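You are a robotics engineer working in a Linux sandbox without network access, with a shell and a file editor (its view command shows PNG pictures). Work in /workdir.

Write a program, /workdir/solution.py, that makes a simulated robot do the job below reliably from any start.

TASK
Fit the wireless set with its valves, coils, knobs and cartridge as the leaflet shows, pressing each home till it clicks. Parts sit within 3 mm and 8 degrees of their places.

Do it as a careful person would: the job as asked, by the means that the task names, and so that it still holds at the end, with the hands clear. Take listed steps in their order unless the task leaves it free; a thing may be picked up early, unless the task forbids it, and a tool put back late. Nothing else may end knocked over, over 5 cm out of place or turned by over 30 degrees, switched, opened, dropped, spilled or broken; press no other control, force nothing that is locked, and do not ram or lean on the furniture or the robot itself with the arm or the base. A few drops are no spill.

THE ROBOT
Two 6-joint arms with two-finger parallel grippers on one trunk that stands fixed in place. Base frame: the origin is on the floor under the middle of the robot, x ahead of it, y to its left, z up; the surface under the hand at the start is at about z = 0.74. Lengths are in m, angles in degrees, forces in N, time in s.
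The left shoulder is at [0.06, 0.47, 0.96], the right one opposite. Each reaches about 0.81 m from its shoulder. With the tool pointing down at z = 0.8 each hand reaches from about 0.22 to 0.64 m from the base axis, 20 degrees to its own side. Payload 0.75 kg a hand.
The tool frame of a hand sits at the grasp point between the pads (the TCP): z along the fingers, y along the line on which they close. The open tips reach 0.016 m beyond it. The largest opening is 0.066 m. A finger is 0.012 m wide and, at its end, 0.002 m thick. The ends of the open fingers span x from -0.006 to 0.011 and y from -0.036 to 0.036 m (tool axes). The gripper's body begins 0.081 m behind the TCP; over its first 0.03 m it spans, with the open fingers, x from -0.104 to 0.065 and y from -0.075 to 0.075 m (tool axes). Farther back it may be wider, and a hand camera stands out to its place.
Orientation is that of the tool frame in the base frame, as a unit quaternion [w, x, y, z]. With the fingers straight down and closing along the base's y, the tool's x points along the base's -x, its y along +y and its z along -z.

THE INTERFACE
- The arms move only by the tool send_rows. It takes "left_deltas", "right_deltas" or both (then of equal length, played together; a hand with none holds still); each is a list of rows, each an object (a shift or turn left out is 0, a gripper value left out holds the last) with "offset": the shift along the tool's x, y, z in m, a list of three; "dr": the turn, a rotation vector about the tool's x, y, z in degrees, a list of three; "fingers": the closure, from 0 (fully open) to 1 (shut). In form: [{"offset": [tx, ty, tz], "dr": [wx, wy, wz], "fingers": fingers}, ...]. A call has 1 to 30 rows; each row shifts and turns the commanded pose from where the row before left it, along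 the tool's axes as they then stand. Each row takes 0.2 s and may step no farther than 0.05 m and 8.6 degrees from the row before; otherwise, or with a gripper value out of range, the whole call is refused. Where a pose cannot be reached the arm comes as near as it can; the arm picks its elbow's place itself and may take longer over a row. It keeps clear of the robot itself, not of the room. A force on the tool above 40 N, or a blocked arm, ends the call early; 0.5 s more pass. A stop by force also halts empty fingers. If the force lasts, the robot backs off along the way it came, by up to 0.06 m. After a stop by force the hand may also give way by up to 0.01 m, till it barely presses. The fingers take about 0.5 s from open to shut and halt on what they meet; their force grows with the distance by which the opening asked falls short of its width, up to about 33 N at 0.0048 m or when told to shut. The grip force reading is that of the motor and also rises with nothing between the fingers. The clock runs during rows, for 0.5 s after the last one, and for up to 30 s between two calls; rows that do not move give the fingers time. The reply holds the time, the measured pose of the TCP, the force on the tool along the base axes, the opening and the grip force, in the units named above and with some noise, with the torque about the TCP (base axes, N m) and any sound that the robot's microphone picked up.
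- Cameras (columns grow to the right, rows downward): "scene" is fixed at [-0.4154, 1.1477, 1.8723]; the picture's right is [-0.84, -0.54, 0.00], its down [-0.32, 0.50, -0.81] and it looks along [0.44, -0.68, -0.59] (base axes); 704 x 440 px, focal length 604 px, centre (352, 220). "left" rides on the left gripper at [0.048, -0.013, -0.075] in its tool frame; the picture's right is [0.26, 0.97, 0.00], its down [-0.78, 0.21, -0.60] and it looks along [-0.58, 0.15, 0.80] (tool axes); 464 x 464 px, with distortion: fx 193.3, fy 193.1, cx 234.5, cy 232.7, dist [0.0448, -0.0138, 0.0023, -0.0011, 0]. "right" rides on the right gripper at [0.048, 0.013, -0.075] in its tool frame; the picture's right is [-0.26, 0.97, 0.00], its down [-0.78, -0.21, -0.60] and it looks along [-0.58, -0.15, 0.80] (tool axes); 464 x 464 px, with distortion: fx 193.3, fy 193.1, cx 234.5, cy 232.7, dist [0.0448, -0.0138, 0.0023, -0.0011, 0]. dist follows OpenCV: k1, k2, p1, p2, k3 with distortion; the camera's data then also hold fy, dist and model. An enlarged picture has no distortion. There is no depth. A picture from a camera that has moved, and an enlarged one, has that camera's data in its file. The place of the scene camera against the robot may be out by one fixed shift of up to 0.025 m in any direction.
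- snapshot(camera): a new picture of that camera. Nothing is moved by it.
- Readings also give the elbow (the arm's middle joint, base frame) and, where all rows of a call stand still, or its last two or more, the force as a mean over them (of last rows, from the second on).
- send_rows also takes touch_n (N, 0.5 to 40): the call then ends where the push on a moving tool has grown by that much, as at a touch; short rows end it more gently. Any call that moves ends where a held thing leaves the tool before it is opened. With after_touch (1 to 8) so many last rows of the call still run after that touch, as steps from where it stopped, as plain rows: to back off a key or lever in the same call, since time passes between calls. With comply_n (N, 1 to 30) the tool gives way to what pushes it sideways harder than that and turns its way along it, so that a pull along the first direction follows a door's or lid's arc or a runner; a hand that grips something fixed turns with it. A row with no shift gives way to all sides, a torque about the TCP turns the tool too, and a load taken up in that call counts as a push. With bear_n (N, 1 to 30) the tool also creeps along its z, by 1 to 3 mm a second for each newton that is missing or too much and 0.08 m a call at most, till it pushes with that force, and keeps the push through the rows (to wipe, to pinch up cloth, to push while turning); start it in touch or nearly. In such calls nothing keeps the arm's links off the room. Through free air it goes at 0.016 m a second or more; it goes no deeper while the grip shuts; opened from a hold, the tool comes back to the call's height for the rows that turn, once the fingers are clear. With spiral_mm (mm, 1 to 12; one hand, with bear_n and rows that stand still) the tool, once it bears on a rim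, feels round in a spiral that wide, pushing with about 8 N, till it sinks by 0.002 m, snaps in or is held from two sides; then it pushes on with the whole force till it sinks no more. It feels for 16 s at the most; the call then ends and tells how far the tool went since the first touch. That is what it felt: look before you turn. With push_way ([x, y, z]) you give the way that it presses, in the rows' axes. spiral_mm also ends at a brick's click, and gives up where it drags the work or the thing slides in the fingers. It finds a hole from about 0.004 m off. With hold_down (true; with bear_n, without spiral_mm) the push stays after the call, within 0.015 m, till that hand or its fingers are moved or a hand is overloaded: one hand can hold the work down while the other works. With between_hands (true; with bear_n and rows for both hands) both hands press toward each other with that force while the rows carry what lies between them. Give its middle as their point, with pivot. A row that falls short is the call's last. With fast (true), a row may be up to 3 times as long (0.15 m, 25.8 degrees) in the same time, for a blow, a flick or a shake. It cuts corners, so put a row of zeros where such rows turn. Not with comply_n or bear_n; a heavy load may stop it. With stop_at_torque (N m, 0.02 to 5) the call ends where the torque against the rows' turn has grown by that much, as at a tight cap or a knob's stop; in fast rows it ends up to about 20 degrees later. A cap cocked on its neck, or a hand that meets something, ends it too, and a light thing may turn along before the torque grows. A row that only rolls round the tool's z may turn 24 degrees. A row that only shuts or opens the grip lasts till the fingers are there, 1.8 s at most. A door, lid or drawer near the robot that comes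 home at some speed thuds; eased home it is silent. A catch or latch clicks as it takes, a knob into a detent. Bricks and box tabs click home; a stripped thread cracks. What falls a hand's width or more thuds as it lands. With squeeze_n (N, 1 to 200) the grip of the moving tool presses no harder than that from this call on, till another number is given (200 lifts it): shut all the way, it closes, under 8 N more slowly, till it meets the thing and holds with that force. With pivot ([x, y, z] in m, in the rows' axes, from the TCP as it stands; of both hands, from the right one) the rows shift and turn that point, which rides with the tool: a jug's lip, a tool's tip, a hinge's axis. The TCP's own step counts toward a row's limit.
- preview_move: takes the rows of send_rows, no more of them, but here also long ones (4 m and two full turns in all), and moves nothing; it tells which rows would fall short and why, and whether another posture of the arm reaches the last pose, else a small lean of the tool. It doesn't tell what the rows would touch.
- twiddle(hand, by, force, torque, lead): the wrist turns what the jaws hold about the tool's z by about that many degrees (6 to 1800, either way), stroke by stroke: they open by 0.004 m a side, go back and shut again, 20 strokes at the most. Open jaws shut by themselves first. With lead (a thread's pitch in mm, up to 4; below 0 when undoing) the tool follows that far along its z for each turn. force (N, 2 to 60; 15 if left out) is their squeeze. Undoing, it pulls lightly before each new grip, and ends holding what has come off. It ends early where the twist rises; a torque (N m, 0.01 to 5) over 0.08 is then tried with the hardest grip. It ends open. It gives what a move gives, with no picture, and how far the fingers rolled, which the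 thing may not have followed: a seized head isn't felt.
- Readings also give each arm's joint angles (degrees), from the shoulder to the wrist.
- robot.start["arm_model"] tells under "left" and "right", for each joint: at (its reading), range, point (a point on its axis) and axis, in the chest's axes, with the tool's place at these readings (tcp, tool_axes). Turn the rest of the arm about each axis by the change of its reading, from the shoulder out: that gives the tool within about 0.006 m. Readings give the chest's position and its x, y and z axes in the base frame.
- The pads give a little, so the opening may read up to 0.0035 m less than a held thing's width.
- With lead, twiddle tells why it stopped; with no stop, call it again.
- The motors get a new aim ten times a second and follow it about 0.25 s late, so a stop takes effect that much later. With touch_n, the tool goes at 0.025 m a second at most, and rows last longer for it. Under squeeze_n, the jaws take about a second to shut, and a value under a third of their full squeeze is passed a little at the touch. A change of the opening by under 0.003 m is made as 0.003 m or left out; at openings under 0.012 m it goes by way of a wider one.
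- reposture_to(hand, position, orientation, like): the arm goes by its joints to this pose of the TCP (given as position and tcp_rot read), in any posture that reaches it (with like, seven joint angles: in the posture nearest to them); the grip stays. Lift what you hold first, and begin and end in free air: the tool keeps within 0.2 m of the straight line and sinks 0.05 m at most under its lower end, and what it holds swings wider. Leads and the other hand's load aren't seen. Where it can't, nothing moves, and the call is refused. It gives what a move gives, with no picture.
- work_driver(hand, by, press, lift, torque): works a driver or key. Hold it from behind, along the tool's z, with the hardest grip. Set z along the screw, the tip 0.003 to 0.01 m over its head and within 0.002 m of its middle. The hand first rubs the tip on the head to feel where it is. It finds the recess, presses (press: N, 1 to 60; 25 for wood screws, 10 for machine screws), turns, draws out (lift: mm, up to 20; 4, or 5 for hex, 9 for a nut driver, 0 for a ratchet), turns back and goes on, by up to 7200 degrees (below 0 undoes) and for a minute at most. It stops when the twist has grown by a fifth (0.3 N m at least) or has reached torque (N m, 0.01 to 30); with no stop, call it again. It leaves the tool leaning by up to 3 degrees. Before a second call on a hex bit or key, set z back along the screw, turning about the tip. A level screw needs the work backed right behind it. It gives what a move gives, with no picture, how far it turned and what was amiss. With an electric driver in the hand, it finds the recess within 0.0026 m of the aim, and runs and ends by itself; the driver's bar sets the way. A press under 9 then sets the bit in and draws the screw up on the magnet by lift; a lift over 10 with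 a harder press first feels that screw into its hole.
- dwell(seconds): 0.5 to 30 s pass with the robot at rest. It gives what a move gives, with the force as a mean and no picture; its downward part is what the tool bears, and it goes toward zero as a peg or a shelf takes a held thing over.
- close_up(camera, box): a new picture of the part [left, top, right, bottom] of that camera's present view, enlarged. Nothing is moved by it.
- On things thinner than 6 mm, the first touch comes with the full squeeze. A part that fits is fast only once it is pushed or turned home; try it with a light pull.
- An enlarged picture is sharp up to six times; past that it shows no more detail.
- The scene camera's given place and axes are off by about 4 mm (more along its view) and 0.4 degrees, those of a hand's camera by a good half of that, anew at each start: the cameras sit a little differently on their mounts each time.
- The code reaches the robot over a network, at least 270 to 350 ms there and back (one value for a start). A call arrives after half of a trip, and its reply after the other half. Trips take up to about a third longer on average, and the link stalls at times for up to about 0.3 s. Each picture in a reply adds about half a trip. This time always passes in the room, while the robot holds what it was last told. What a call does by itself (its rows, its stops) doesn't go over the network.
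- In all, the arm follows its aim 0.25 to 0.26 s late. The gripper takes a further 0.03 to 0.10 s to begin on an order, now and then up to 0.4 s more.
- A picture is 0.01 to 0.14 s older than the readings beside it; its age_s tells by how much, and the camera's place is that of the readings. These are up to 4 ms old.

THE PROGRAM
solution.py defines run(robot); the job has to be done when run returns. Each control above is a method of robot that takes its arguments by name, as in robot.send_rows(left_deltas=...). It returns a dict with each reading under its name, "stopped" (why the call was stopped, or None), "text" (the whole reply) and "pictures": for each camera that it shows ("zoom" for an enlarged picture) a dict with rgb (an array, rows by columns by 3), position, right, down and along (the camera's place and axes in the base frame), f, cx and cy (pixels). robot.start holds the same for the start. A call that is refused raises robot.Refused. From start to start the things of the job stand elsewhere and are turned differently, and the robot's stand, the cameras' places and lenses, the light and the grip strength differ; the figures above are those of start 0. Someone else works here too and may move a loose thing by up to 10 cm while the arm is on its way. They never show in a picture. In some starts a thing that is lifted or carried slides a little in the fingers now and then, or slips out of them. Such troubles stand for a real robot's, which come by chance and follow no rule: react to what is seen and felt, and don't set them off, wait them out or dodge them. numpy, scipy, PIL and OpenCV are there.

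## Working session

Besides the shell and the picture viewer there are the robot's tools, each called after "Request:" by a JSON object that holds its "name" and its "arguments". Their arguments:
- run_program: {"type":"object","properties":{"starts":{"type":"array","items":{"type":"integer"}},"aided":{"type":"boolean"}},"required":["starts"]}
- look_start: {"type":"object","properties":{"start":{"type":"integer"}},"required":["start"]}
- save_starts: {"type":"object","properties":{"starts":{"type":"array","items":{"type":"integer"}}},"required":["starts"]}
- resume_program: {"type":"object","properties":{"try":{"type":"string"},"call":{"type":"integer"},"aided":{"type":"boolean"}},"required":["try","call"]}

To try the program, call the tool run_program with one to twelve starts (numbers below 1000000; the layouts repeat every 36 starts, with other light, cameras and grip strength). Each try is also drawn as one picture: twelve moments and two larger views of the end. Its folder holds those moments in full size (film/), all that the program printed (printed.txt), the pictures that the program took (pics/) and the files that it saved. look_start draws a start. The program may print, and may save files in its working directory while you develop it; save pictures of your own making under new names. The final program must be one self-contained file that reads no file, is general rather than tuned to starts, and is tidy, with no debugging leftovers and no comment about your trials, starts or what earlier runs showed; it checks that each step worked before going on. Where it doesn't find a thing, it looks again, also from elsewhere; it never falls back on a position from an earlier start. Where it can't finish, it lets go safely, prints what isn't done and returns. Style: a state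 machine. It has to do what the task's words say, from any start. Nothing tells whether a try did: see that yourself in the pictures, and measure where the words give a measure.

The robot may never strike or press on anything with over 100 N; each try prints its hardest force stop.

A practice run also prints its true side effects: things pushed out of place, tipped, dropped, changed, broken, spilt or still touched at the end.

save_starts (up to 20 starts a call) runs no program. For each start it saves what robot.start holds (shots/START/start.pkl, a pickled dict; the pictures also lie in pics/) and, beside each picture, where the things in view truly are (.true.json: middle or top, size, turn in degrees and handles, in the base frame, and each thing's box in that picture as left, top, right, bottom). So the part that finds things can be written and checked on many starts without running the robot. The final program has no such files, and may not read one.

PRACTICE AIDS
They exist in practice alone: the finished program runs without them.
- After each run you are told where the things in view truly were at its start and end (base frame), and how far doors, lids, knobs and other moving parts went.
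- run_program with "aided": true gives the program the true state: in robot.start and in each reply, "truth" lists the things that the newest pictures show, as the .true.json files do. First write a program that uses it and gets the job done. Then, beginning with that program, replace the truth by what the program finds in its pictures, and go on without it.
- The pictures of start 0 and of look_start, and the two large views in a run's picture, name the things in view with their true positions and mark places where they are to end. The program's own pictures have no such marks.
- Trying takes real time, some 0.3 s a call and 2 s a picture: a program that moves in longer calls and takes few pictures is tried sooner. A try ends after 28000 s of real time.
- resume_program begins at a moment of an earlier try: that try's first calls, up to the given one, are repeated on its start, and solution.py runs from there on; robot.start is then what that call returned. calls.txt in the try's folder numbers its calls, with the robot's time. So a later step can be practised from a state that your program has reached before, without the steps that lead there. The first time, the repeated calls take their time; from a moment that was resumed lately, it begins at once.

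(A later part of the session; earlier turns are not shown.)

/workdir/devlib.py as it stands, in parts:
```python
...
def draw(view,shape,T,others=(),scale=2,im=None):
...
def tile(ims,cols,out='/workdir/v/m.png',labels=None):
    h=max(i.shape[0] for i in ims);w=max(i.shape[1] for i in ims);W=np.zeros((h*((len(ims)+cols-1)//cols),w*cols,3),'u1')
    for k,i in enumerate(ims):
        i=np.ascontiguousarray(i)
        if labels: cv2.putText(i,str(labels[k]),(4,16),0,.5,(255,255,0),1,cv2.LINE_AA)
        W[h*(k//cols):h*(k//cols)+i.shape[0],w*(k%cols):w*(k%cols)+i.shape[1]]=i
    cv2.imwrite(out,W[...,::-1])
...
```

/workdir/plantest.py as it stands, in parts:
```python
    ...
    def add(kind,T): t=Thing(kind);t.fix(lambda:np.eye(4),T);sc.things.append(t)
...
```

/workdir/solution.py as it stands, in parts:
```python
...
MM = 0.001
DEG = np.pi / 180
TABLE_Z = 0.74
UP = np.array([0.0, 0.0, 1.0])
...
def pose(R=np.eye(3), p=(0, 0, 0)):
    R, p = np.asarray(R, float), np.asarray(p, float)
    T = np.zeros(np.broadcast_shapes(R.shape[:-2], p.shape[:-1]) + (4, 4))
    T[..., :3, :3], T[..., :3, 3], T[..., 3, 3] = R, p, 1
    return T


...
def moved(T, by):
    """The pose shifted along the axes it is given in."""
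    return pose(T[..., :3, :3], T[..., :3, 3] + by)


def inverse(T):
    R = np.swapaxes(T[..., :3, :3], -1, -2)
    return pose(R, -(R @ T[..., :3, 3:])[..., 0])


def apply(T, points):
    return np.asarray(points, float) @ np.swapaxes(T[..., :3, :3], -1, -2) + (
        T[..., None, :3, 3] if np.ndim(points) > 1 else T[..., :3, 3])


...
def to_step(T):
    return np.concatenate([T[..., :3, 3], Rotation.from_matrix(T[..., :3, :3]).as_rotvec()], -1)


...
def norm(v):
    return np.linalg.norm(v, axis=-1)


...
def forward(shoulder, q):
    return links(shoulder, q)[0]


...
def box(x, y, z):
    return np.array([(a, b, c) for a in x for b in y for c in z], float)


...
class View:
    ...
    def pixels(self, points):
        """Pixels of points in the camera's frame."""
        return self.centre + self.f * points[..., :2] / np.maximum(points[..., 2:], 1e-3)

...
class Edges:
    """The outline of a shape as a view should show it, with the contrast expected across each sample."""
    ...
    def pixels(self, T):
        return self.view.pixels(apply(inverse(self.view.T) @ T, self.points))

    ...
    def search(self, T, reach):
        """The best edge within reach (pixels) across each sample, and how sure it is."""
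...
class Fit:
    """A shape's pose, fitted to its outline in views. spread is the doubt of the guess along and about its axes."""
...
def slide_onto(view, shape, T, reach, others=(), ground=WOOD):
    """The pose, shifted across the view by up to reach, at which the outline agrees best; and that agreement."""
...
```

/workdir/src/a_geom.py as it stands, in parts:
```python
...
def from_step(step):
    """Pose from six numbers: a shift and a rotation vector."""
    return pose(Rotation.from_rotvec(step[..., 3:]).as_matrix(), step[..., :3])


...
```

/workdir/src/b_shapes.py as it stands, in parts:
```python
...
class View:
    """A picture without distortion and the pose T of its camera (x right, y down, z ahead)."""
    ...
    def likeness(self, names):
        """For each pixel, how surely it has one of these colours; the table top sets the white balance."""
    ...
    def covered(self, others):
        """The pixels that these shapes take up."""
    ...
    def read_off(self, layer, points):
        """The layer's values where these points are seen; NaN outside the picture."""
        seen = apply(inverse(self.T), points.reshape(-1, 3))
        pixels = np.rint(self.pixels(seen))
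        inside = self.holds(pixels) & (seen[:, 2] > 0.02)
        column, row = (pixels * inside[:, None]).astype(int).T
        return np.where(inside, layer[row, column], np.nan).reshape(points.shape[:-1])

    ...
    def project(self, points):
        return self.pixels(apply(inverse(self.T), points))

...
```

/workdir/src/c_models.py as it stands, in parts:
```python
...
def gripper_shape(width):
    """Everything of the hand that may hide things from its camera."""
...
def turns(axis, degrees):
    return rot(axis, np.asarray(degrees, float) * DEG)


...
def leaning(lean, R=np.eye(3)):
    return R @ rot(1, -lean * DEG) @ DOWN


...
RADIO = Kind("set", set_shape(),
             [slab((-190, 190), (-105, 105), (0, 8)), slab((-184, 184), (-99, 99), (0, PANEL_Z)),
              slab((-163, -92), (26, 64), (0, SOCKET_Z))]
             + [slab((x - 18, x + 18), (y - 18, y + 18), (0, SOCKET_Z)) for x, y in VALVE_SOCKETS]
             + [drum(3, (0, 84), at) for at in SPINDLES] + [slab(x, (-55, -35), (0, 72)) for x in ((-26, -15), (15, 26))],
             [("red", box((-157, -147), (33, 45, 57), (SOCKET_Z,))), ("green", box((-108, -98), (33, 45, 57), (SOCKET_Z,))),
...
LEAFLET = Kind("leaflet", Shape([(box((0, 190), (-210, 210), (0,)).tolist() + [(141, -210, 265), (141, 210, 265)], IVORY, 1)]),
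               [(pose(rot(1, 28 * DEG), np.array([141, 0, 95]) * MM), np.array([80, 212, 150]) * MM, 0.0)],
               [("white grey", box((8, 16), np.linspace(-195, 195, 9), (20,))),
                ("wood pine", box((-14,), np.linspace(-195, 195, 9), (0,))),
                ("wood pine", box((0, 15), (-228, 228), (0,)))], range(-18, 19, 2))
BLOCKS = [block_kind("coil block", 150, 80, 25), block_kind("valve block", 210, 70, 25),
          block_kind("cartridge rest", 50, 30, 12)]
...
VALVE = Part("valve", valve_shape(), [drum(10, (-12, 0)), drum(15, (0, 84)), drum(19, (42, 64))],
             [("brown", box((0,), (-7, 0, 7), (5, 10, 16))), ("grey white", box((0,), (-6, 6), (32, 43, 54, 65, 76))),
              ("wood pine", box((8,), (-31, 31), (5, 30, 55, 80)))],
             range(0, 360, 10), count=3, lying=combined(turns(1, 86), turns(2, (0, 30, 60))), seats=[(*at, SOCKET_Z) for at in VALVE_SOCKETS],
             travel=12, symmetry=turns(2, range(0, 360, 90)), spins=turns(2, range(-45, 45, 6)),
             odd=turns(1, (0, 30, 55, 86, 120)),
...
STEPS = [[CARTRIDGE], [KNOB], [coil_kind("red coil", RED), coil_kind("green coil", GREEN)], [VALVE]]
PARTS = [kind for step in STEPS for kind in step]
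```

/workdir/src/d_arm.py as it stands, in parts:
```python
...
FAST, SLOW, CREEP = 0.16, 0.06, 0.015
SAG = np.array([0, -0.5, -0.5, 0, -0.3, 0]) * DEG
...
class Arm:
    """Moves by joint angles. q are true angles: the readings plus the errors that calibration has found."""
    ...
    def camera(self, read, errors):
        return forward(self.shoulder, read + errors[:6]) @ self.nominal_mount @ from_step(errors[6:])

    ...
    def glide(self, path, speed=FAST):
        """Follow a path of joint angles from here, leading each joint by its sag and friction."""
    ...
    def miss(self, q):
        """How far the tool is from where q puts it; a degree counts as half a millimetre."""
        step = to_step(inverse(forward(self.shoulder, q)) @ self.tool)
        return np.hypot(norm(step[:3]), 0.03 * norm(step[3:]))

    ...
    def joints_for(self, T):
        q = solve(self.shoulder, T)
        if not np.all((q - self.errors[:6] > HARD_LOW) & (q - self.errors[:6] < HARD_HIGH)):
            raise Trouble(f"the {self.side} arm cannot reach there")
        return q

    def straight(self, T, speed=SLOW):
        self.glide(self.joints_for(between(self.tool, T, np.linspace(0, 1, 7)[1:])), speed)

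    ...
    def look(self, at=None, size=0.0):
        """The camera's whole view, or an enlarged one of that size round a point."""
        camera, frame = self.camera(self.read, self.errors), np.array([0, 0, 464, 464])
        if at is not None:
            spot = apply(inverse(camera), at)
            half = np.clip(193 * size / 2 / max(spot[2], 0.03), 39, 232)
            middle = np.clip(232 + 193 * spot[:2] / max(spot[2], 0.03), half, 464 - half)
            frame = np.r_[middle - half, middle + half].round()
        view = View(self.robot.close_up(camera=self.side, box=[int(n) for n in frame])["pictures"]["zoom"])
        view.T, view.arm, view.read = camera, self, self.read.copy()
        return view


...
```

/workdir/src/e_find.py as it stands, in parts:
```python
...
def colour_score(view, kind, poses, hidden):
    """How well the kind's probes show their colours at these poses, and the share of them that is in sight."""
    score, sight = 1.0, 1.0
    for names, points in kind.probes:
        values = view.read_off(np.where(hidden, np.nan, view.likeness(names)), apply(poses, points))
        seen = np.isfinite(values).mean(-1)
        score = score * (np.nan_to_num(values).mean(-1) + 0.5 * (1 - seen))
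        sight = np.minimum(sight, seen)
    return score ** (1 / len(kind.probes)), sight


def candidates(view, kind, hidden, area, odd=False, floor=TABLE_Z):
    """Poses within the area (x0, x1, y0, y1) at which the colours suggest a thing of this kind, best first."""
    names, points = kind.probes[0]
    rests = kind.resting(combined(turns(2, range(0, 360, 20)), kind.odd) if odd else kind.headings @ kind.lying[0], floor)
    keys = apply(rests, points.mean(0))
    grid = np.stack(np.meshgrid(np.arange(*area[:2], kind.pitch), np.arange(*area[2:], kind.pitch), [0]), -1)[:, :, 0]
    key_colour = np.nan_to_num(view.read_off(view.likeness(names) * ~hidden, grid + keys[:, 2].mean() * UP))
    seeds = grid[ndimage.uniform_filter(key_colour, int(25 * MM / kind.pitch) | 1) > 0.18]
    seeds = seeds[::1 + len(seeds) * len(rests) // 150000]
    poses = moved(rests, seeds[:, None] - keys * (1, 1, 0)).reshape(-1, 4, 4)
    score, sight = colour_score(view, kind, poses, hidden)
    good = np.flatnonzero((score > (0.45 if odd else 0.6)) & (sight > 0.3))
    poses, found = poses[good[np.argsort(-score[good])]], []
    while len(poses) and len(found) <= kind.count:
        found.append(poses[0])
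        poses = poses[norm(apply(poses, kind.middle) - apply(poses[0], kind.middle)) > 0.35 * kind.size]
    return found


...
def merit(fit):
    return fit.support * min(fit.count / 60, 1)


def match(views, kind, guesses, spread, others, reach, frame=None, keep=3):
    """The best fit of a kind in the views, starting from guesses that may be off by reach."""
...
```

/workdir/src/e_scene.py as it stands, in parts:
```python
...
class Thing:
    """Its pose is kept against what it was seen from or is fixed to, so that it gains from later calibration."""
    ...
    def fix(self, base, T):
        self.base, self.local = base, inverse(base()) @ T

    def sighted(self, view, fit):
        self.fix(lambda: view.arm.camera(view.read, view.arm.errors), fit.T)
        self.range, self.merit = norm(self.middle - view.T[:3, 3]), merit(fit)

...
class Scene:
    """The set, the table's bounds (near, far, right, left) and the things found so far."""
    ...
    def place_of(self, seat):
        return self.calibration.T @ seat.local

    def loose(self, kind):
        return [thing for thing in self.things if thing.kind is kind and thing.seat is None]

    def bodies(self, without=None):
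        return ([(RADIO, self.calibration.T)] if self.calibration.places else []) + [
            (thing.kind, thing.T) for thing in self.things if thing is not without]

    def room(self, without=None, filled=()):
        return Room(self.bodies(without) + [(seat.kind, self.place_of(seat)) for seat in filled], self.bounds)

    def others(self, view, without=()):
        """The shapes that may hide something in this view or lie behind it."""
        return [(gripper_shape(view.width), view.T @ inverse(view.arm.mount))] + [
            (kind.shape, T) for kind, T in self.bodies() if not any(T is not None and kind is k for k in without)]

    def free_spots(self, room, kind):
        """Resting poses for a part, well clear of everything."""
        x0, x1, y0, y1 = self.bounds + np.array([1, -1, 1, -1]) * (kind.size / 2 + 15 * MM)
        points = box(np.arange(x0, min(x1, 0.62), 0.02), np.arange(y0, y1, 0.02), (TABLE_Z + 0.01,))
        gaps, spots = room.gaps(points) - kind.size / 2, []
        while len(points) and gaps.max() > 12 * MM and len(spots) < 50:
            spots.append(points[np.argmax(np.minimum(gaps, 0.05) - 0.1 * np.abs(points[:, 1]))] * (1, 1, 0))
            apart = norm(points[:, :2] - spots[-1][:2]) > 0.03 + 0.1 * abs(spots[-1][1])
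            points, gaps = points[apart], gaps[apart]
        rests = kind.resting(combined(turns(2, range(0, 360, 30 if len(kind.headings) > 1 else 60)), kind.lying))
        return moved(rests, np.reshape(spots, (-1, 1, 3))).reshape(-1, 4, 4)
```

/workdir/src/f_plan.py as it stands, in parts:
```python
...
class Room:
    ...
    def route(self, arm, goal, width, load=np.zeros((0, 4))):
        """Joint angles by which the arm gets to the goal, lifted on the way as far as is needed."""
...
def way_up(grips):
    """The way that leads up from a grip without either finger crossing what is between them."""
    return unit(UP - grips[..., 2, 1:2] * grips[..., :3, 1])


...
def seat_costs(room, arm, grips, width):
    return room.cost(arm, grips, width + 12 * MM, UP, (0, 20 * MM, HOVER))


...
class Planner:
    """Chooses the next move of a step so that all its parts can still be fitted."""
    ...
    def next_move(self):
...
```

```bash
cd /workdir && python3 - <<'EOF'
s=open('src/e_scene.py').read()
a=s.index("    def others(");b=s.index("    def free_spots")
s=s[:a]+'''    def others(self, view, without=None):
        """The shapes that may hide something in this view or lie behind it."""
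        return [(gripper_shape(view.width), view.T @ inverse(view.arm.mount))] + [
            (kind.shape, T) for kind, T in self.bodies(without) if kind is not without]

    def hidden(self, view, kinds):
        """The pixels taken up by the hand, the seated parts and all things of these kinds."""
        return view.covered(self.others(view)[:1] + [(kind.envelope, T) for kind, T in self.bodies() if kind in kinds]
                            + [(thing.kind.envelope, thing.T) for thing in self.things if thing.seat])

    def fit_set(self, views, guess, reach):
        """The set's pose in views taken from one place."""
        others, spread = self.others(views[0], RADIO), [0.03] * 3 + [0.08] * 3
        fit = Fit(views[:1], RADIO.shape, guess, spread, others, 0.4 * reach,
                  start=slide_onto(views[0], RADIO.shape, guess, reach, others)[0])
        for narrow in (0.15, 0.07):
            fit = Fit(views, RADIO.shape, guess, spread, others, max(narrow * reach, 1.5 * MM), start=fit.T)
        return fit

    def sight_set(self, view):
        """Find the set in a whole view, if it shows, and calibrate on it."""
        arm, known = view.arm, bool(self.calibration.places)
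        hidden, fits = self.hidden(view, ()), []
        if known:
            if colour_score(view, RADIO, self.calibration.T, hidden)[1].mean() < 0.25:
                return
            fits.append(self.fit_set([view], self.calibration.T, 20 * MM if arm.errors.any() else 45 * MM))
        if not fits or fits[0].support < 0.7:
            fits += [self.fit_set([view], T, 20 * MM) for T in candidates(view, RADIO, hidden, (0.2, 0.7, -0.4, 0.3))]
        fit = max(fits, key=merit, default=None)
        if fit and fit.support > 0.7 and fit.count > 120:
            if fit.edges[0].pixels_per_metre < 1200:
                fit = self.fit_set([view, arm.look(apply(fit.T, RADIO.middle), 0.36)], fit.T, 5 * MM)
            jump = norm(apply(fit.T, RADIO.shape.corners) - apply(self.calibration.T, RADIO.shape.corners)) if known else 0
            self.calibration.add(view, fit, set_moved=arm.errors.any() and np.max(jump) > 30 * MM)
            view.T = arm.camera(view.read, arm.errors)

    def sight_edges(self, view):
        """Update those bounds of the table that this view shows."""
        lines = np.arange(0.05, 1.0, 5 * MM), np.arange(-0.85, 0.65, 5 * MM)
        grid = box(*lines, (TABLE_Z,)).reshape(len(lines[0]), -1, 3)
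        wood = view.read_off(np.where(self.hidden(view, KINDS), np.nan, view.likeness("wood pine brown")), grid)
        wood[norm(grid - view.T[:3, 3]) > 0.45] = np.nan
        for k, (axis, outward, least) in enumerate(((0, -1, -0.33), (0, 1, 0.78), (1, -1, 0.55), (1, 1, 0.4))):
            seen = np.isfinite(wood).sum(1 - axis)
            share = np.where(seen > 15, np.nansum(wood, 1 - axis) / np.maximum(seen, 1), np.nan)
            step = np.nan_to_num(np.convolve(share, np.repeat([-1, 1], 4) * outward / 4, "same"))
            step *= (lines[axis] * outward > least) & (np.roll(share, -2 * outward) < 0.15)
            if step.max() > 0.5:
                self.bounds[k] = lines[axis][step.argmax()] - 2.5 * MM

    def measure(self, arm, kind, guess, thing=None, odd=False):
        """An enlarged view of a thing that lies about here, and its best fit."""
        view = arm.look(apply(guess, kind.middle), 1.5 * kind.size + 0.02)
        tilt = 25 if odd or kind is VALVE else 3
        spread = np.r_[20 * MM, 20 * MM, (15 if odd else 4) * MM, np.array([tilt, tilt, 15]) * DEG]
        return view, match([view], kind, [guess], spread, self.others(view, thing), 0.15 * kind.size + 4 * MM)

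    def observe(self, arm, odd=()):
        """Look from where the arm is: refit what is in sight, add what is new and forget what is gone."""
        view = arm.look()
        self.sight_set(view)
        if not arm.errors.any():
            return
        for rank, kind in enumerate(KINDS[1:], 1):
            hidden, confirmed = self.hidden(view, KINDS[:min(rank, 2)]), set()
            for guess in candidates(view, kind, hidden, self.bounds, kind in odd):
                middle = apply(guess, kind.middle)
                distance = norm(middle - view.T[:3, 3])
                thing = next((t for t in self.loose(kind) if norm(t.middle - middle) < 0.35 * kind.size), None)
                confirmed.add(thing)
                if distance < (0.8 * thing.range if thing else 0.55) or thing and thing.merit < 0.7 and distance < 0.4:
                    zoom, fit = self.measure(arm, kind, guess, thing, kind in odd)
                    if merit(fit) > (0.8 * thing.merit if thing else 0.45):
                        thing = thing or Thing(kind)
                        thing.sighted(zoom, fit)
                        confirmed.add(thing)
                        self.things += [thing] * (thing not in self.things)
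            for thing in set(self.loose(kind)) - confirmed:
                score, sight = colour_score(view, kind, thing.T, hidden)
                if sight.min() > 0.8 and score < 0.3 and norm(thing.middle - view.T[:3, 3]) < 0.3:
                    self.things.remove(thing)
        self.sight_edges(view)

'''+s[b:]
open('src/e_scene.py','w').write(s)
s=open('src/e_find.py').read()
s=s.replace('''and the share of them that is in sight."""
    score, sight = 1.0, 1.0''','''and the share of each group that is in sight."""
    score, sight = 1.0, []''').replace("sight = np.minimum(sight, seen)","sight.append(seen)").replace("len(kind.probes)), sight","len(kind.probes)), np.array(sight)").replace("(sight > 0.3)","(sight.min(0) > 0.3)")
open('src/e_find.py','w').write(s)
s=open('src/d_arm.py').read()
s=s.replace("view.T, view.arm, view.read = camera, self, self.read.copy()","view.T, view.arm, view.read, view.width = camera, self, self.read.copy(), self.width")
open('src/d_arm.py','w').write(s)
s=open('src/c_models.py').read().rstrip()
open('src/c_models.py','w').write(s+"\nKINDS = [RADIO, LEAFLET] + BLOCKS + PARTS\n")
EOF
cat > src/zdev.py <<'EOF'


# ---- development hooks
import pickle, time, sys, traceback
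np.set_printoptions(precision=1,suppress=True,linewidth=170)
LOG=[];T0=time.process_time()
def mm(T): s=to_step(T);return np.r_[s[:3]/MM,s[3:]/DEG]
def say(*a): print(*a,file=open('trace.txt','a'))
_look=Arm.look
def look(self,at=None,size=0.0):
    v=_look(self,at,size);v.n=len(LOG);LOG.append(dict(side=self.side,read=v.read,errors=self.errors.copy(),width=v.width,T=v.T,f=v.f,centre=v.centre,jpg=cv2.imencode('.jpg',v.rgb,[1,96])[1]));return v
Arm.look=look
def overlay(name,view,pairs):
    im=np.ascontiguousarray(view.rgb.copy())
    for shape,T,others in pairs:
        e=Edges(view,shape,T,others)
        if len(e.points)<2: continue
        at,sure=e.search(T,2.5)
        for a,b,s in zip(e.pixels(T),at,sure):
            x,y=np.rint(a).astype(int);im[max(y,0):y+1,max(x,0):x+2]=(0,255,255) if s>.3 and norm(a-b)<1.5 else (255,0,255)
    cv2.imwrite('o%03d_%s.jpg'%(view.n,name.replace(' ','')),im[...,::-1])
_measure=Scene.measure
def measure(self,arm,kind,guess,thing=None,odd=False):
    v,f=_measure(self,arm,kind,guess,thing,odd);LOG[v.n].update(kind=kind.name,guess=guess,fit=f.T,merit=merit(f),bodies=[(k.name,T) for k,T in self.bodies(thing)])
    say('  measure',v.n,kind.name,apply(f.T,kind.middle)/MM,'merit %.2f'%merit(f),'known' if thing else '');overlay(kind.name,v,[(kind.shape,f.T,self.others(v,thing))]);return v,f
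Scene.measure=measure
_send=Arm.send
def send(self,rows,**o):
    r0=self.robot.send_rows
    def spy(**k):
        r=r0(**k);extra=[l for l in r['text'].splitlines() if not l.startswith(('left_','right_','chest','time','Executed'))]
        if o or r['stopped'] or 'click' in r['text'] or 'thud' in r['text']: say('  reply t=%.1f'%r['time'],{k:v for k,v in o.items() if k!='push_way'},r['stopped'],extra)
        return r
    class P: send_rows=staticmethod(spy)
    real=self.robot;self.robot=P
    try: _send(self,rows,**o)
    finally: self.robot=real
Arm.send=send
_run=run
def run(robot):
    try: _run(robot)
    except Exception: traceback.print_exc(file=sys.stdout)
    finally: pickle.dump(LOG,open('views.pkl','wb'));say('cpu',time.process_time()-T0)
EOF
cat > src/g_job.py <<'EOF'


# ---------------------------------------------------------------- the job

PARKED = np.array([0, -20, 95, 0, 100, 0]) * DEG
LOOKOUTS = [(0.32, 0.08, 1.04, 0, 0), (0.47, 0.12, 1.06, 20, -25), (0.48, 0.33, 1.04, 8, 0), (0.33, 0.33, 1.03, 0, 0)]


class Job:
    def __init__(self, robot):
        self.arms = [Arm(robot, "left"), Arm(robot, "right")]
        self.scene = Scene(self.arms)

    def travel(self, arm, q, held=None):
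        for other in self.arms:
            if other is not arm and np.abs(other.q - PARKED).max() > 10 * DEG:
                other.glide(self.scene.room().route(other, PARKED, other.width))
        load = np.zeros((0, 4))
        if held:
            load = np.c_[apply(inverse(arm.tool) @ held.T, held.kind.balls[:, :3]), held.kind.balls[:, 3]]
        arm.glide(self.scene.room(without=held).route(arm, q, arm.width, load))

    def survey(self):
        for arm, side in zip(self.arms, (1, -1)):
            for x, y, z, tilt, yaw in LOOKOUTS:
                y = side * y - (0.06 if abs(y) > 0.2 else 0.03) * (side < 0)
                self.travel(arm, arm.joints_for(pose(leaning(tilt, turns(2, side * yaw)), (x, y, z))))
                self.scene.observe(arm)

    def plan(self):
        scene = self.scene
        for step in STEPS:
            seats = [seat for seat in scene.seats if seat.kind in step and not seat.thing]
            if seats:
                return Planner(scene, self.arms, [t for kind in step for t in scene.loose(kind)], seats).next_move()

    def pick(self, move):
        arm, thing, scene = move.arm, move.thing, self.scene
        grip = thing.T @ move.grip
        self.travel(arm, arm.joints_for(moved(grip, HOVER * way_up(grip))))
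        arm.grip(move.opening)
        for height in (HOVER, 18 * MM):
            if height < HOVER:
                arm.straight(moved(grip, height * way_up(grip)))
            view, fit = scene.measure(arm, thing.kind, thing.T, thing)
            thing.sighted(view, fit)
            if height == HOVER:
                move = Planner(scene, [arm], [thing], [move.seat]).next_move()
            grip = thing.T @ move.grip
        arm.straight(grip, CREEP)
        say('at grip', mm(inverse(grip) @ arm.tool), arm.force)
        if arm.miss(arm.joints_for(grip)) > 1.5 * MM:
            arm.straight(grip, CREEP)
            say('at grip', mm(inverse(grip) @ arm.tool), arm.force)
        arm.grip(0)
        say('width', arm.width / MM, move.width / MM)
        held = inverse(arm.tool) @ thing.T
        thing.fix(lambda: arm.tool, thing.T)
        arm.straight(moved(arm.tool, HOVER * way_up(grip)))
        self.measure_held(arm, thing, 6 * MM)
        return move

    def measure_held(self, arm, thing, reach):
        kind, tool = thing.kind, arm.tool
        view = arm.look(thing.middle, 1.2 * kind.size + 0.01)
        others = self.scene.others(view, thing)
        spread = np.r_[np.array([5, 2, 5]) * MM, np.array([4, 10, 4]) * DEG]
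        fit = match([view], kind, [thing.T], spread, others, reach, tool)
        say('held', view.n, mm(inverse(tool) @ fit.T @ inverse(thing.T) @ tool), 'merit %.2f' % merit(fit))
        overlay('held', view, [(kind.shape, fit.T, others)])
        thing.fix(thing.base, fit.T)

    def sight_seat(self, arm, thing, seat):
        scene, kind = self.scene, thing.kind
        place = scene.place_of(seat)
        wide = arm.look()
        zoom = arm.look(place[:3, 3] + 10 * MM * UP, 0.09)
        radio = scene.fit_set([wide, zoom], scene.calibration.T, 10 * MM)
        others = [(shape, radio.T if shape is RADIO.shape else T) for shape, T in scene.others(wide, thing)]
        spread = np.r_[np.array([3, 2, 3]) * MM, np.array([3, 5, 3]) * DEG]
        part = Fit([wide, zoom], kind.shape, thing.T, spread, others, 2 * MM, arm.tool)
        say('seat', zoom.n, 'set', mm(inverse(scene.calibration.T) @ radio.T), '%.2f %d' % (radio.support, radio.count),
            'part', mm(inverse(arm.tool) @ part.T @ inverse(thing.T) @ arm.tool), '%.2f %d' % (part.support, part.count))
        thing.fix(thing.base, part.T)
        for v in (wide, zoom):
            overlay('seat', v, [(kind.shape, part.T, others), (RADIO.shape, radio.T, scene.others(wide, RADIO))])
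        places = radio.T @ seat.local @ kind.symmetry
        place = places[np.argmin(norm(to_step(inverse(places) @ part.T)[:, 3:]))]
        say('   off', mm(inverse(place) @ part.T), 'force', arm.force)
        return place

    def insert(self, move):
        arm, thing, seat, scene = move.arm, move.thing, move.seat, self.scene
        kind = thing.kind
        grips = scene.place_of(seat) @ kind.symmetry @ inverse(thing.local)
        goal = grips[seat_costs(scene.room(without=thing), arm, grips, move.width).argmin()]
        self.travel(arm, arm.joints_for(moved(goal, (kind.travel + 35 * MM) * UP)), thing)
        for height in (12 * MM, 4 * MM, 2 * MM):
            goal = self.sight_seat(arm, thing, seat) @ inverse(thing.local)
            arm.straight(moved(goal, (kind.travel + height) * UP), CREEP)
        self.sight_seat(arm, thing, seat)
        down = forward(arm.shoulder, arm.read)[:3, :3].T @ -UP
        arm.send([{}] * 10, bear_n=25, spiral_mm=4, push_way=down.tolist())
        arm.aim = arm.read + SAG
        self.sight_seat(arm, thing, seat)
        arm.grip(move.width + 12 * MM)
        thing.fix(lambda: scene.calibration.T, thing.T)
        thing.seat, seat.thing = seat, thing
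        arm.straight(moved(arm.tool, HOVER * UP))


def run(robot):
    job = Job(robot)
    job.survey()
    say('bounds', job.scene.bounds / MM, [(t.kind.name, t.middle / MM, round(t.merit, 2)) for t in job.scene.things])
    while True:
        move = job.plan()
        if not move:
            break
        say('MOVE', move.thing.kind.name, move.arm.side, move.cost, np.arccos(-move.grip[2, 2]) / DEG)
        job.insert(job.pick(move))
EOF
cat > build.sh <<'EOF'
#!/bin/bash
# build.sh [final]
cd /workdir; cat src/[a-h]_*.py > solution.py; [ "$1" = final ] || cat src/zdev.py >> solution.py; python3 -c "import ast;ast.parse(open('solution.py').read())"
EOF
chmod +x build.sh; ./build.sh
```

```text
(no output)
```

Request:
{"name": "run_program", "arguments": {"starts": [0]}}

```text
start 0: the program ran to its end; ended at 124 s after 71 calls; force stops 0; side effects: none; picture: runs/014_start0/film.png
truly, at the start (base frame, m): wireless set middle [0.414, -0.041, 0.782], turned -94.0 degrees; radio valve middle [0.676, -0.481, 0.758], turned -41.0 degrees; radio valve middle [0.403, -0.458, 0.758], turned -50.0 degrees; radio valve middle [0.462, -0.536, 0.758], turned -84.0 degrees; red coil middle [0.325, 0.384, 0.749], turned 5.0 degrees; green coil middle [0.579, 0.129, 0.749], turned -155.0 degrees; tuning knob middle [0.373, 0.22, 0.751], turned 179.0 degrees; tuning knob middle [0.242, 0.245, 0.751], turned -23.0 degrees; yellow cartridge middle [0.34, -0.265, 0.746], turned -13.0 degrees; coil block middle [0.495, 0.264, 0.752], turned -90.0 degrees; cartridge rest middle [0.38, -0.346, 0.746], turned -90.0 degrees
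truly, at the end (base frame, m): wireless set middle [0.414, -0.041, 0.782], turned -94.0 degrees; radio valve middle [0.676, -0.481, 0.758], turned -41.0 degrees; radio valve middle [0.403, -0.458, 0.758], turned -50.0 degrees; radio valve middle [0.462, -0.536, 0.758], turned -84.0 degrees; red coil middle [0.325, 0.384, 0.749], turned 5.0 degrees; green coil middle [0.579, 0.129, 0.749], turned -155.0 degrees; tuning knob middle [0.373, 0.22, 0.751], turned 179.0 degrees; tuning knob middle [0.242, 0.245, 0.751], turned -23.0 degrees; yellow cartridge middle [0.386, -0.04, 0.812], turned 84.0 degrees; cartridge rest middle [0.38, -0.346, 0.746], turned -90.0 degrees; coil block middle [0.495, 0.264, 0.752], turned -90.0 degrees; leaflet middle [0.765, 0.005, 0.873], turned -91.0 degrees; valve block middle [0.594, -0.378, 0.752], turned -94.0 degrees
Traceback (most recent call last):
  File "solution.py", line 1349, in run
    try: _run(robot)
         ~~~~^^^^^^^
  File "solution.py", line 1304, in run
    move = job.plan()
  File "solution.py", line 1222, in plan
    return Planner(scene, self.arms, [t for kind in step for t in scene.loose(kind)], seats).next_move()
           ~~~~~~~~~~~~~~~~~~~~~~~~~~~~~~~~~~~~~~~~~~~~~~~~~~~~~~~~~~~~~~~~~~~~~~~~~~~~~~~~~~~~~~~~~~~^^
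  File "solution.py", line 1157, in next_move
    pick, opening = self.picks[thing][:, 0], self.picks[thing][:, 1]
                    ~~~~~~~~~~^^^^^^^
KeyError: None
```

```bash
cd /workdir && cat runs/014_start0/trace.txt; ls runs/014_start0
```

```text
  measure 7 leaflet [786.6 -10.2 873.2] merit 0.57 
  measure 8 leaflet [ 774.8 -212.8  873.3] merit 0.19 
  measure 9 coil block [534.8 246.3 755.6] merit 0.43 
  measure 10 valve block [ 598.8 -389.7  750.5] merit 0.96 
  measure 11 cartridge rest [ 625.6 -302.   746.1] merit 0.54 
  measure 12 green coil [607.  118.9 749.1] merit 0.52 
  measure 13 valve [ 674.9 -482.1  757.4] merit 0.16 
  measure 15 leaflet [ 510.7 -747.8  872.6] merit 0.16 
  measure 16 leaflet [ 501.4 -543.3  872.5] merit 0.01 
  measure 17 coil block [ 604.7 -368.5  752.3] merit 0.31 
  measure 18 knob [ 451.2 -551.   751.5] merit 0.01 
  measure 19 knob [ 694.4 -507.3  751.9] merit 0.00 
  measure 20 knob [ 400.9 -479.2  751.4] merit 0.01 
  measure 21 valve [ 471.4 -544.1  756.8] merit 0.66 
  measure 22 valve [ 687.8 -498.2  755.6] merit 0.76 
  measure 23 valve [ 415.8 -461.   755.9] merit 0.58 
  measure 24 valve [ 511.8 -214.2  757.6] merit 0.09 
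  measure 26 leaflet [ 451.1 -673.1  872.5] merit 0.00 
  measure 27 cartridge rest [ 399.9 -361.2  742.4] merit 0.67 
  measure 28 cartridge [ 361.1 -278.3  742.4] merit 0.64 
  measure 29 knob [ 404.8 -490.4  751.7] merit 0.01 
  measure 30 valve [ 416.4 -472.2  757. ] merit 0.72 known
  measure 31 valve [ 173.4 -442.   757.7] merit 0.09 
bounds [ 170.  830. -750.  500.] [('leaflet', array([786.6, -10.2, 873.2]), 0.57), ('valve block', array([ 598.8, -389.7,  750.5]), 0.96), ('cartridge rest', array([ 625.6, -302. ,  746.1]), 0.54), ('green coil', array([607. , 118.9, 749.1]), 0.52), ('valve', array([ 471.4, -544.1,  756.8]), 0.66), ('valve', array([ 687.8, -498.2,  755.6]), 0.76), ('valve', array([ 416.4, -472.2,  757. ]), 0.72), ('cartridge rest', array([ 399.9, -361.2,  742.4]), 0.67), ('cartridge', array([ 361.1, -278.3,  742.4]), 0.64)]
MOVE cartridge right 1.37120532390994 0.0
  measure 32 cartridge [ 355.2 -264.7  739.5] merit 0.33 known
  measure 33 cartridge [ 345.7 -261.   738.1] merit 0.60 known
at grip [ 2.3  0.3 -4.3  0.3  0.1 -0. ] [-0.8 -0.6  5.1]
at grip [ 2.4 -0.3 -4.2  0.2  0.4  0.1] [-2.1 -3.3 16. ]
width 10.5 11.0
held 34 [  0.3   1.3   3.9  -2.  -11.4   1.2] merit 0.26
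seat 36 set [ 7.9 -1.8  0.3 -0.4  0.7 -0. ] 0.22 54 part [ 0.2  0.8  0.2 -0.5 -0.3 -0.8] 0.44 63
   off [-8.8 -3.2 34.2  0.3 -1.6  1.2] force [-2.5 -3.3 -0.6]
seat 38 set [  7.2 -10.2   1.9  -1.9   0.5  -0.1] 0.30 78 part [ 0.   0.3 -0.1 -0.1  0.4 -0.5] 0.31 37
   off [-3.4  1.5 15.3  1.8  0.9  0.9] force [ 5.6  6.9 -1.2]
seat 40 set [ 8.9 -9.5  4.7 -5.6 -0.2  0.2] 0.40 99 part [-0.   0.1  0.3  0.2 -0.3 -1.3] 0.55 67
   off [ 0.1 -6.4  6.3  3.6  0.3  1. ] force [ 1.7  1.2 -0.1]
seat 42 set [ 8.4 -7.8  3.7 -4.7  0.  -0.1] 0.38 94 part [-0.1  0.1 -0.5  0.   1.1 -0.3] 0.36 45
   off [ 1.2 -1.8 11.  -0.7  0.8  0.9] force [-2.1 -2.5 -0.9]
  reply t=118.5 {'bear_n': 25, 'spiral_mm': 4} None ["right joints allow a turn about the tool's z of: [30.0, -310.0]", 'the right tool went since the first touch: [-0.002, -0.0084, -0.0026]']
seat 44 set [ 7.2  1.2 -2.  -0.3  0.8  0.7] 0.19 32 part [ 1.4  0.1  0.4 -0.1  0.9  0.4] 0.68 47
   off [  2.   -0.8 -10.3  -3.8   2.6  -0.2] force [0.8 0.4 9.3]
cpu 7.303495593000001
calls.txt
film
film.png
o007_leaflet.jpg
o008_leaflet.jpg
o009_coilblock.jpg
o010_valveblock.jpg
o011_cartridgerest.jpg
o012_greencoil.jpg
o013_valve.jpg
o015_leaflet.jpg
o016_leaflet.jpg
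o017_coilblock.jpg
o018_knob.jpg
o019_knob.jpg
o020_knob.jpg
o021_valve.jpg
o022_valve.jpg
o023_valve.jpg
o024_valve.jpg
o026_leaflet.jpg
o027_cartridgerest.jpg
o028_cartridge.jpg
o029_knob.jpg
o030_valve.jpg
o031_valve.jpg
o032_cartridge.jpg
o033_cartridge.jpg
o034_held.jpg
o035_seat.jpg
o036_seat.jpg
o037_seat.jpg
o038_seat.jpg
o039_seat.jpg
o040_seat.jpg
o041_seat.jpg
o042_seat.jpg
o043_seat.jpg
o044_seat.jpg
pics
printed.txt
solution.py
trace.txt
views.pkl
```

```bash
cd /workdir/runs/014_start0 && cat ../../mont.py; python3 -c "
import cv2;print(cv2.imread('o036_seat.jpg').shape)"; python3 ../../mont.py /workdir/v/m.png 3 0.8 o032* o033* o034* o035* o036* o042*
```

```text
import sys
from PIL import Image, ImageDraw
def mont(files,out,cols=3,scale=1.0,label=True):
    ims=[Image.open(f).convert('RGB') for f in files]
    if scale!=1: ims=[i.resize((int(i.width*scale),int(i.height*scale)),Image.LANCZOS) for i in ims]
    w=max(i.width for i in ims);h=max(i.height for i in ims)
    rows=(len(ims)+cols-1)//cols
    W=Image.new('RGB',(w*cols,h*rows))
    for k,i in enumerate(ims):
        if label: ImageDraw.Draw(i).text((3,3),files[k].split('/')[-1],fill=(0,255,255))
        W.paste(i,(w*(k%cols),h*(k//cols)))
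    W.save(out)
if __name__=='__main__':
    mont(sys.argv[4:],sys.argv[1],int(sys.argv[2]),float(sys.argv[3]))
(464, 464, 3)
```

View /workdir/v/m.png

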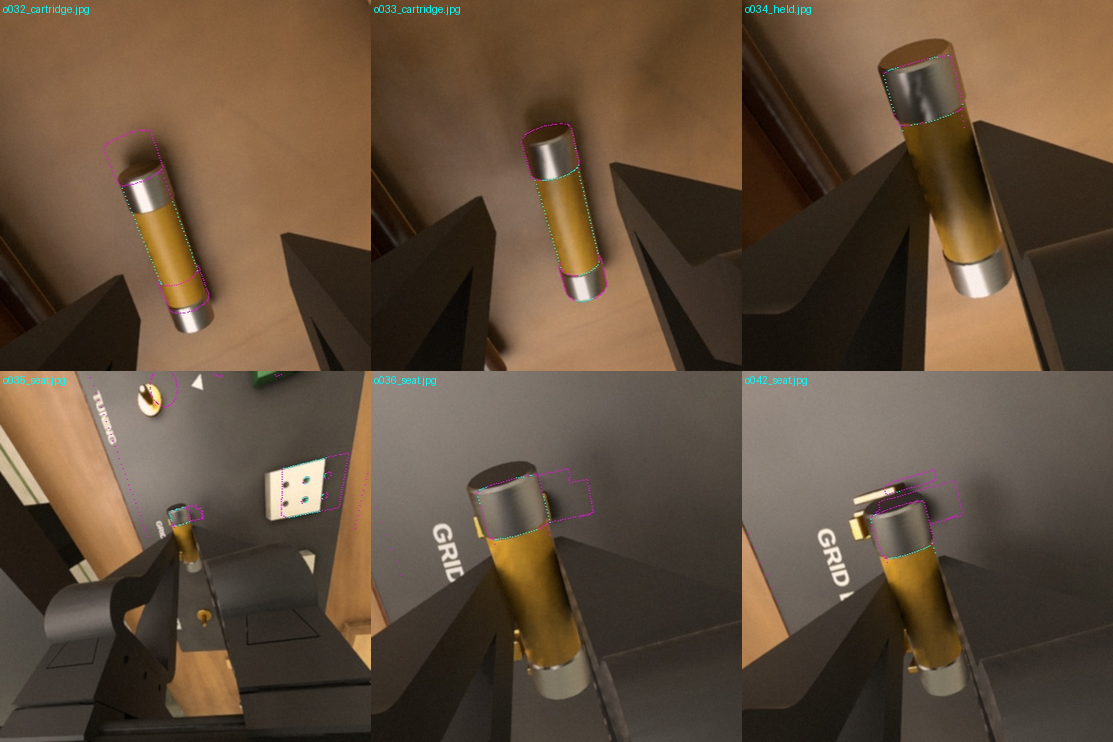

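```bash
cd /workdir && cat >> devlib.py <<'EOF'
def views(run):
    n=int(run.split('start')[1])
    class Rb: start=pickle.load(open(f'/workdir/shots/{n%36}/start.pkl','rb'))
    arms={s:Arm(Rb,s) for s in('left','right')};V=[]
    for k,d in enumerate(pickle.load(open(f'/workdir/runs/{run}/views.pkl','rb'))):
        v=View(dict(rgb=cv2.imdecode(d['jpg'],1),f=d['f'],cx=d['centre'][0]+.5,cy=d['centre'][1]+.5,right=[1,0,0],down=[0,1,0],along=[0,0,1],position=[0,0,0]))
        v.T,v.arm,v.read,v.width,v.d,v.n=d['T'],arms[d['side']],d['read'],d['width'],d,k;V.append(v)
    return list(arms.values()),V
def hand(v): return (gripper_shape(v.width),v.T@inverse(v.arm.nominal_mount@from_step(v.d['errors'][6:])))
EOF
cat > /tmp/y.py <<'EOF'
import sys; sys.path.insert(0,'/workdir')
from devlib import *
arms,V=views('014_start0');sc=Scene(arms);ims=[];L=[]
for v in V[:27]:
    if v.f>200: continue
    h=sc.hidden(v,());c=candidates(v,RADIO,h,(0.2, 0.7, -0.4, 0.3));im=v.rgb.copy();im[h]=im[h]//2+np.uint8([0,0,100]);l=str(v.n)
    if c:
        f=sc.fit_set([v],c[0],.02);im=draw(v,RADIO.shape,f.T,sc.others(v),1,im);l+=' %.2f %d'%(f.support,f.count)
    ims.append(im);L.append(l)
tile(ims,4,labels=L)
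EOF
python3 /tmp/y.py
```

```text
(no output)
```

View /workdir/v/m.png

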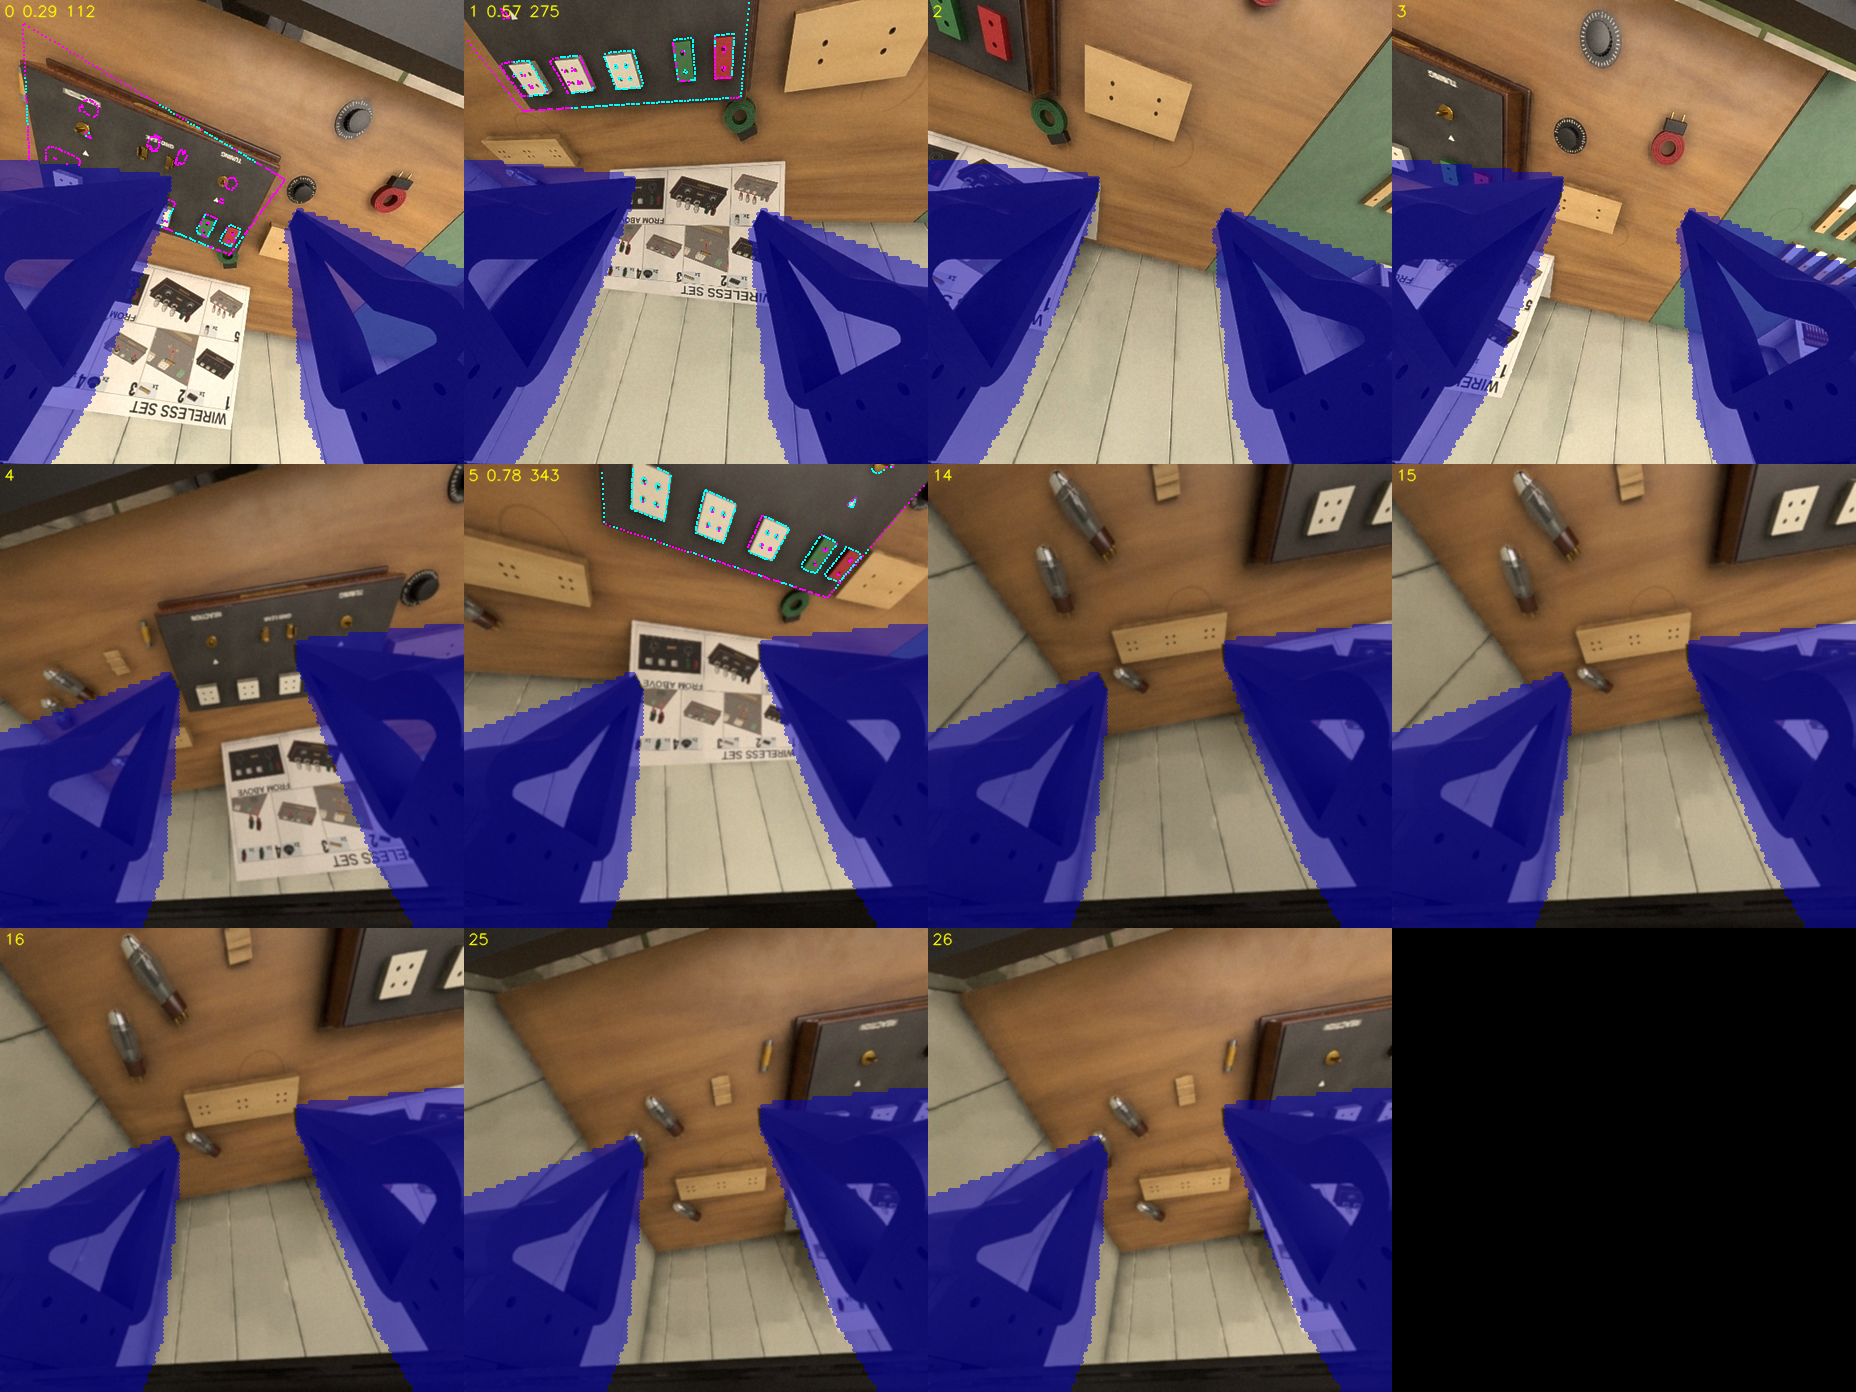

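```bash
cd /workdir && cat > /tmp/y.py <<'EOF'
import sys; sys.path.insert(0,'/workdir')
from devlib import *
arms,V=views('014_start0')
def corners(sec,half,side): return np.concatenate([box((a,b),(side*(half+i),side*(half+o)),(z,)) for z,a,b,i,o in sec])*MM
sec=[(16.5,-6,7,0,3),(-25,-16,19,0,16),(-57,-22,30,2,27),(-78,-18,24,8,29)]
ims=[]
for n in(1,15,35,34):
    v=V[n];P=hand(v)[1];im=cv2.resize((255*(v.rgb/255)**.6).astype('u1'),None,fx=1.5,fy=1.5)
    for side in(-1,1):
        c=corners(sec,v.width/2/MM,side);u=((v.project(apply(P,c))+.5)*1.5)
        for k in range(3):
            for j in range(4): cv2.line(im,tuple(u[4*k+j].astype(int)),tuple(u[4*k+4+j].astype(int)),[(255,0,0),(0,255,0),(0,255,255),(255,255,0)][j],1)
        for p in u[:12]: cv2.circle(im,tuple(p.astype(int)),3,(255,0,255),-1)
    ims.append(im)
tile(ims,2)
EOF
python3 /tmp/y.py
```

```text
(no output)
```

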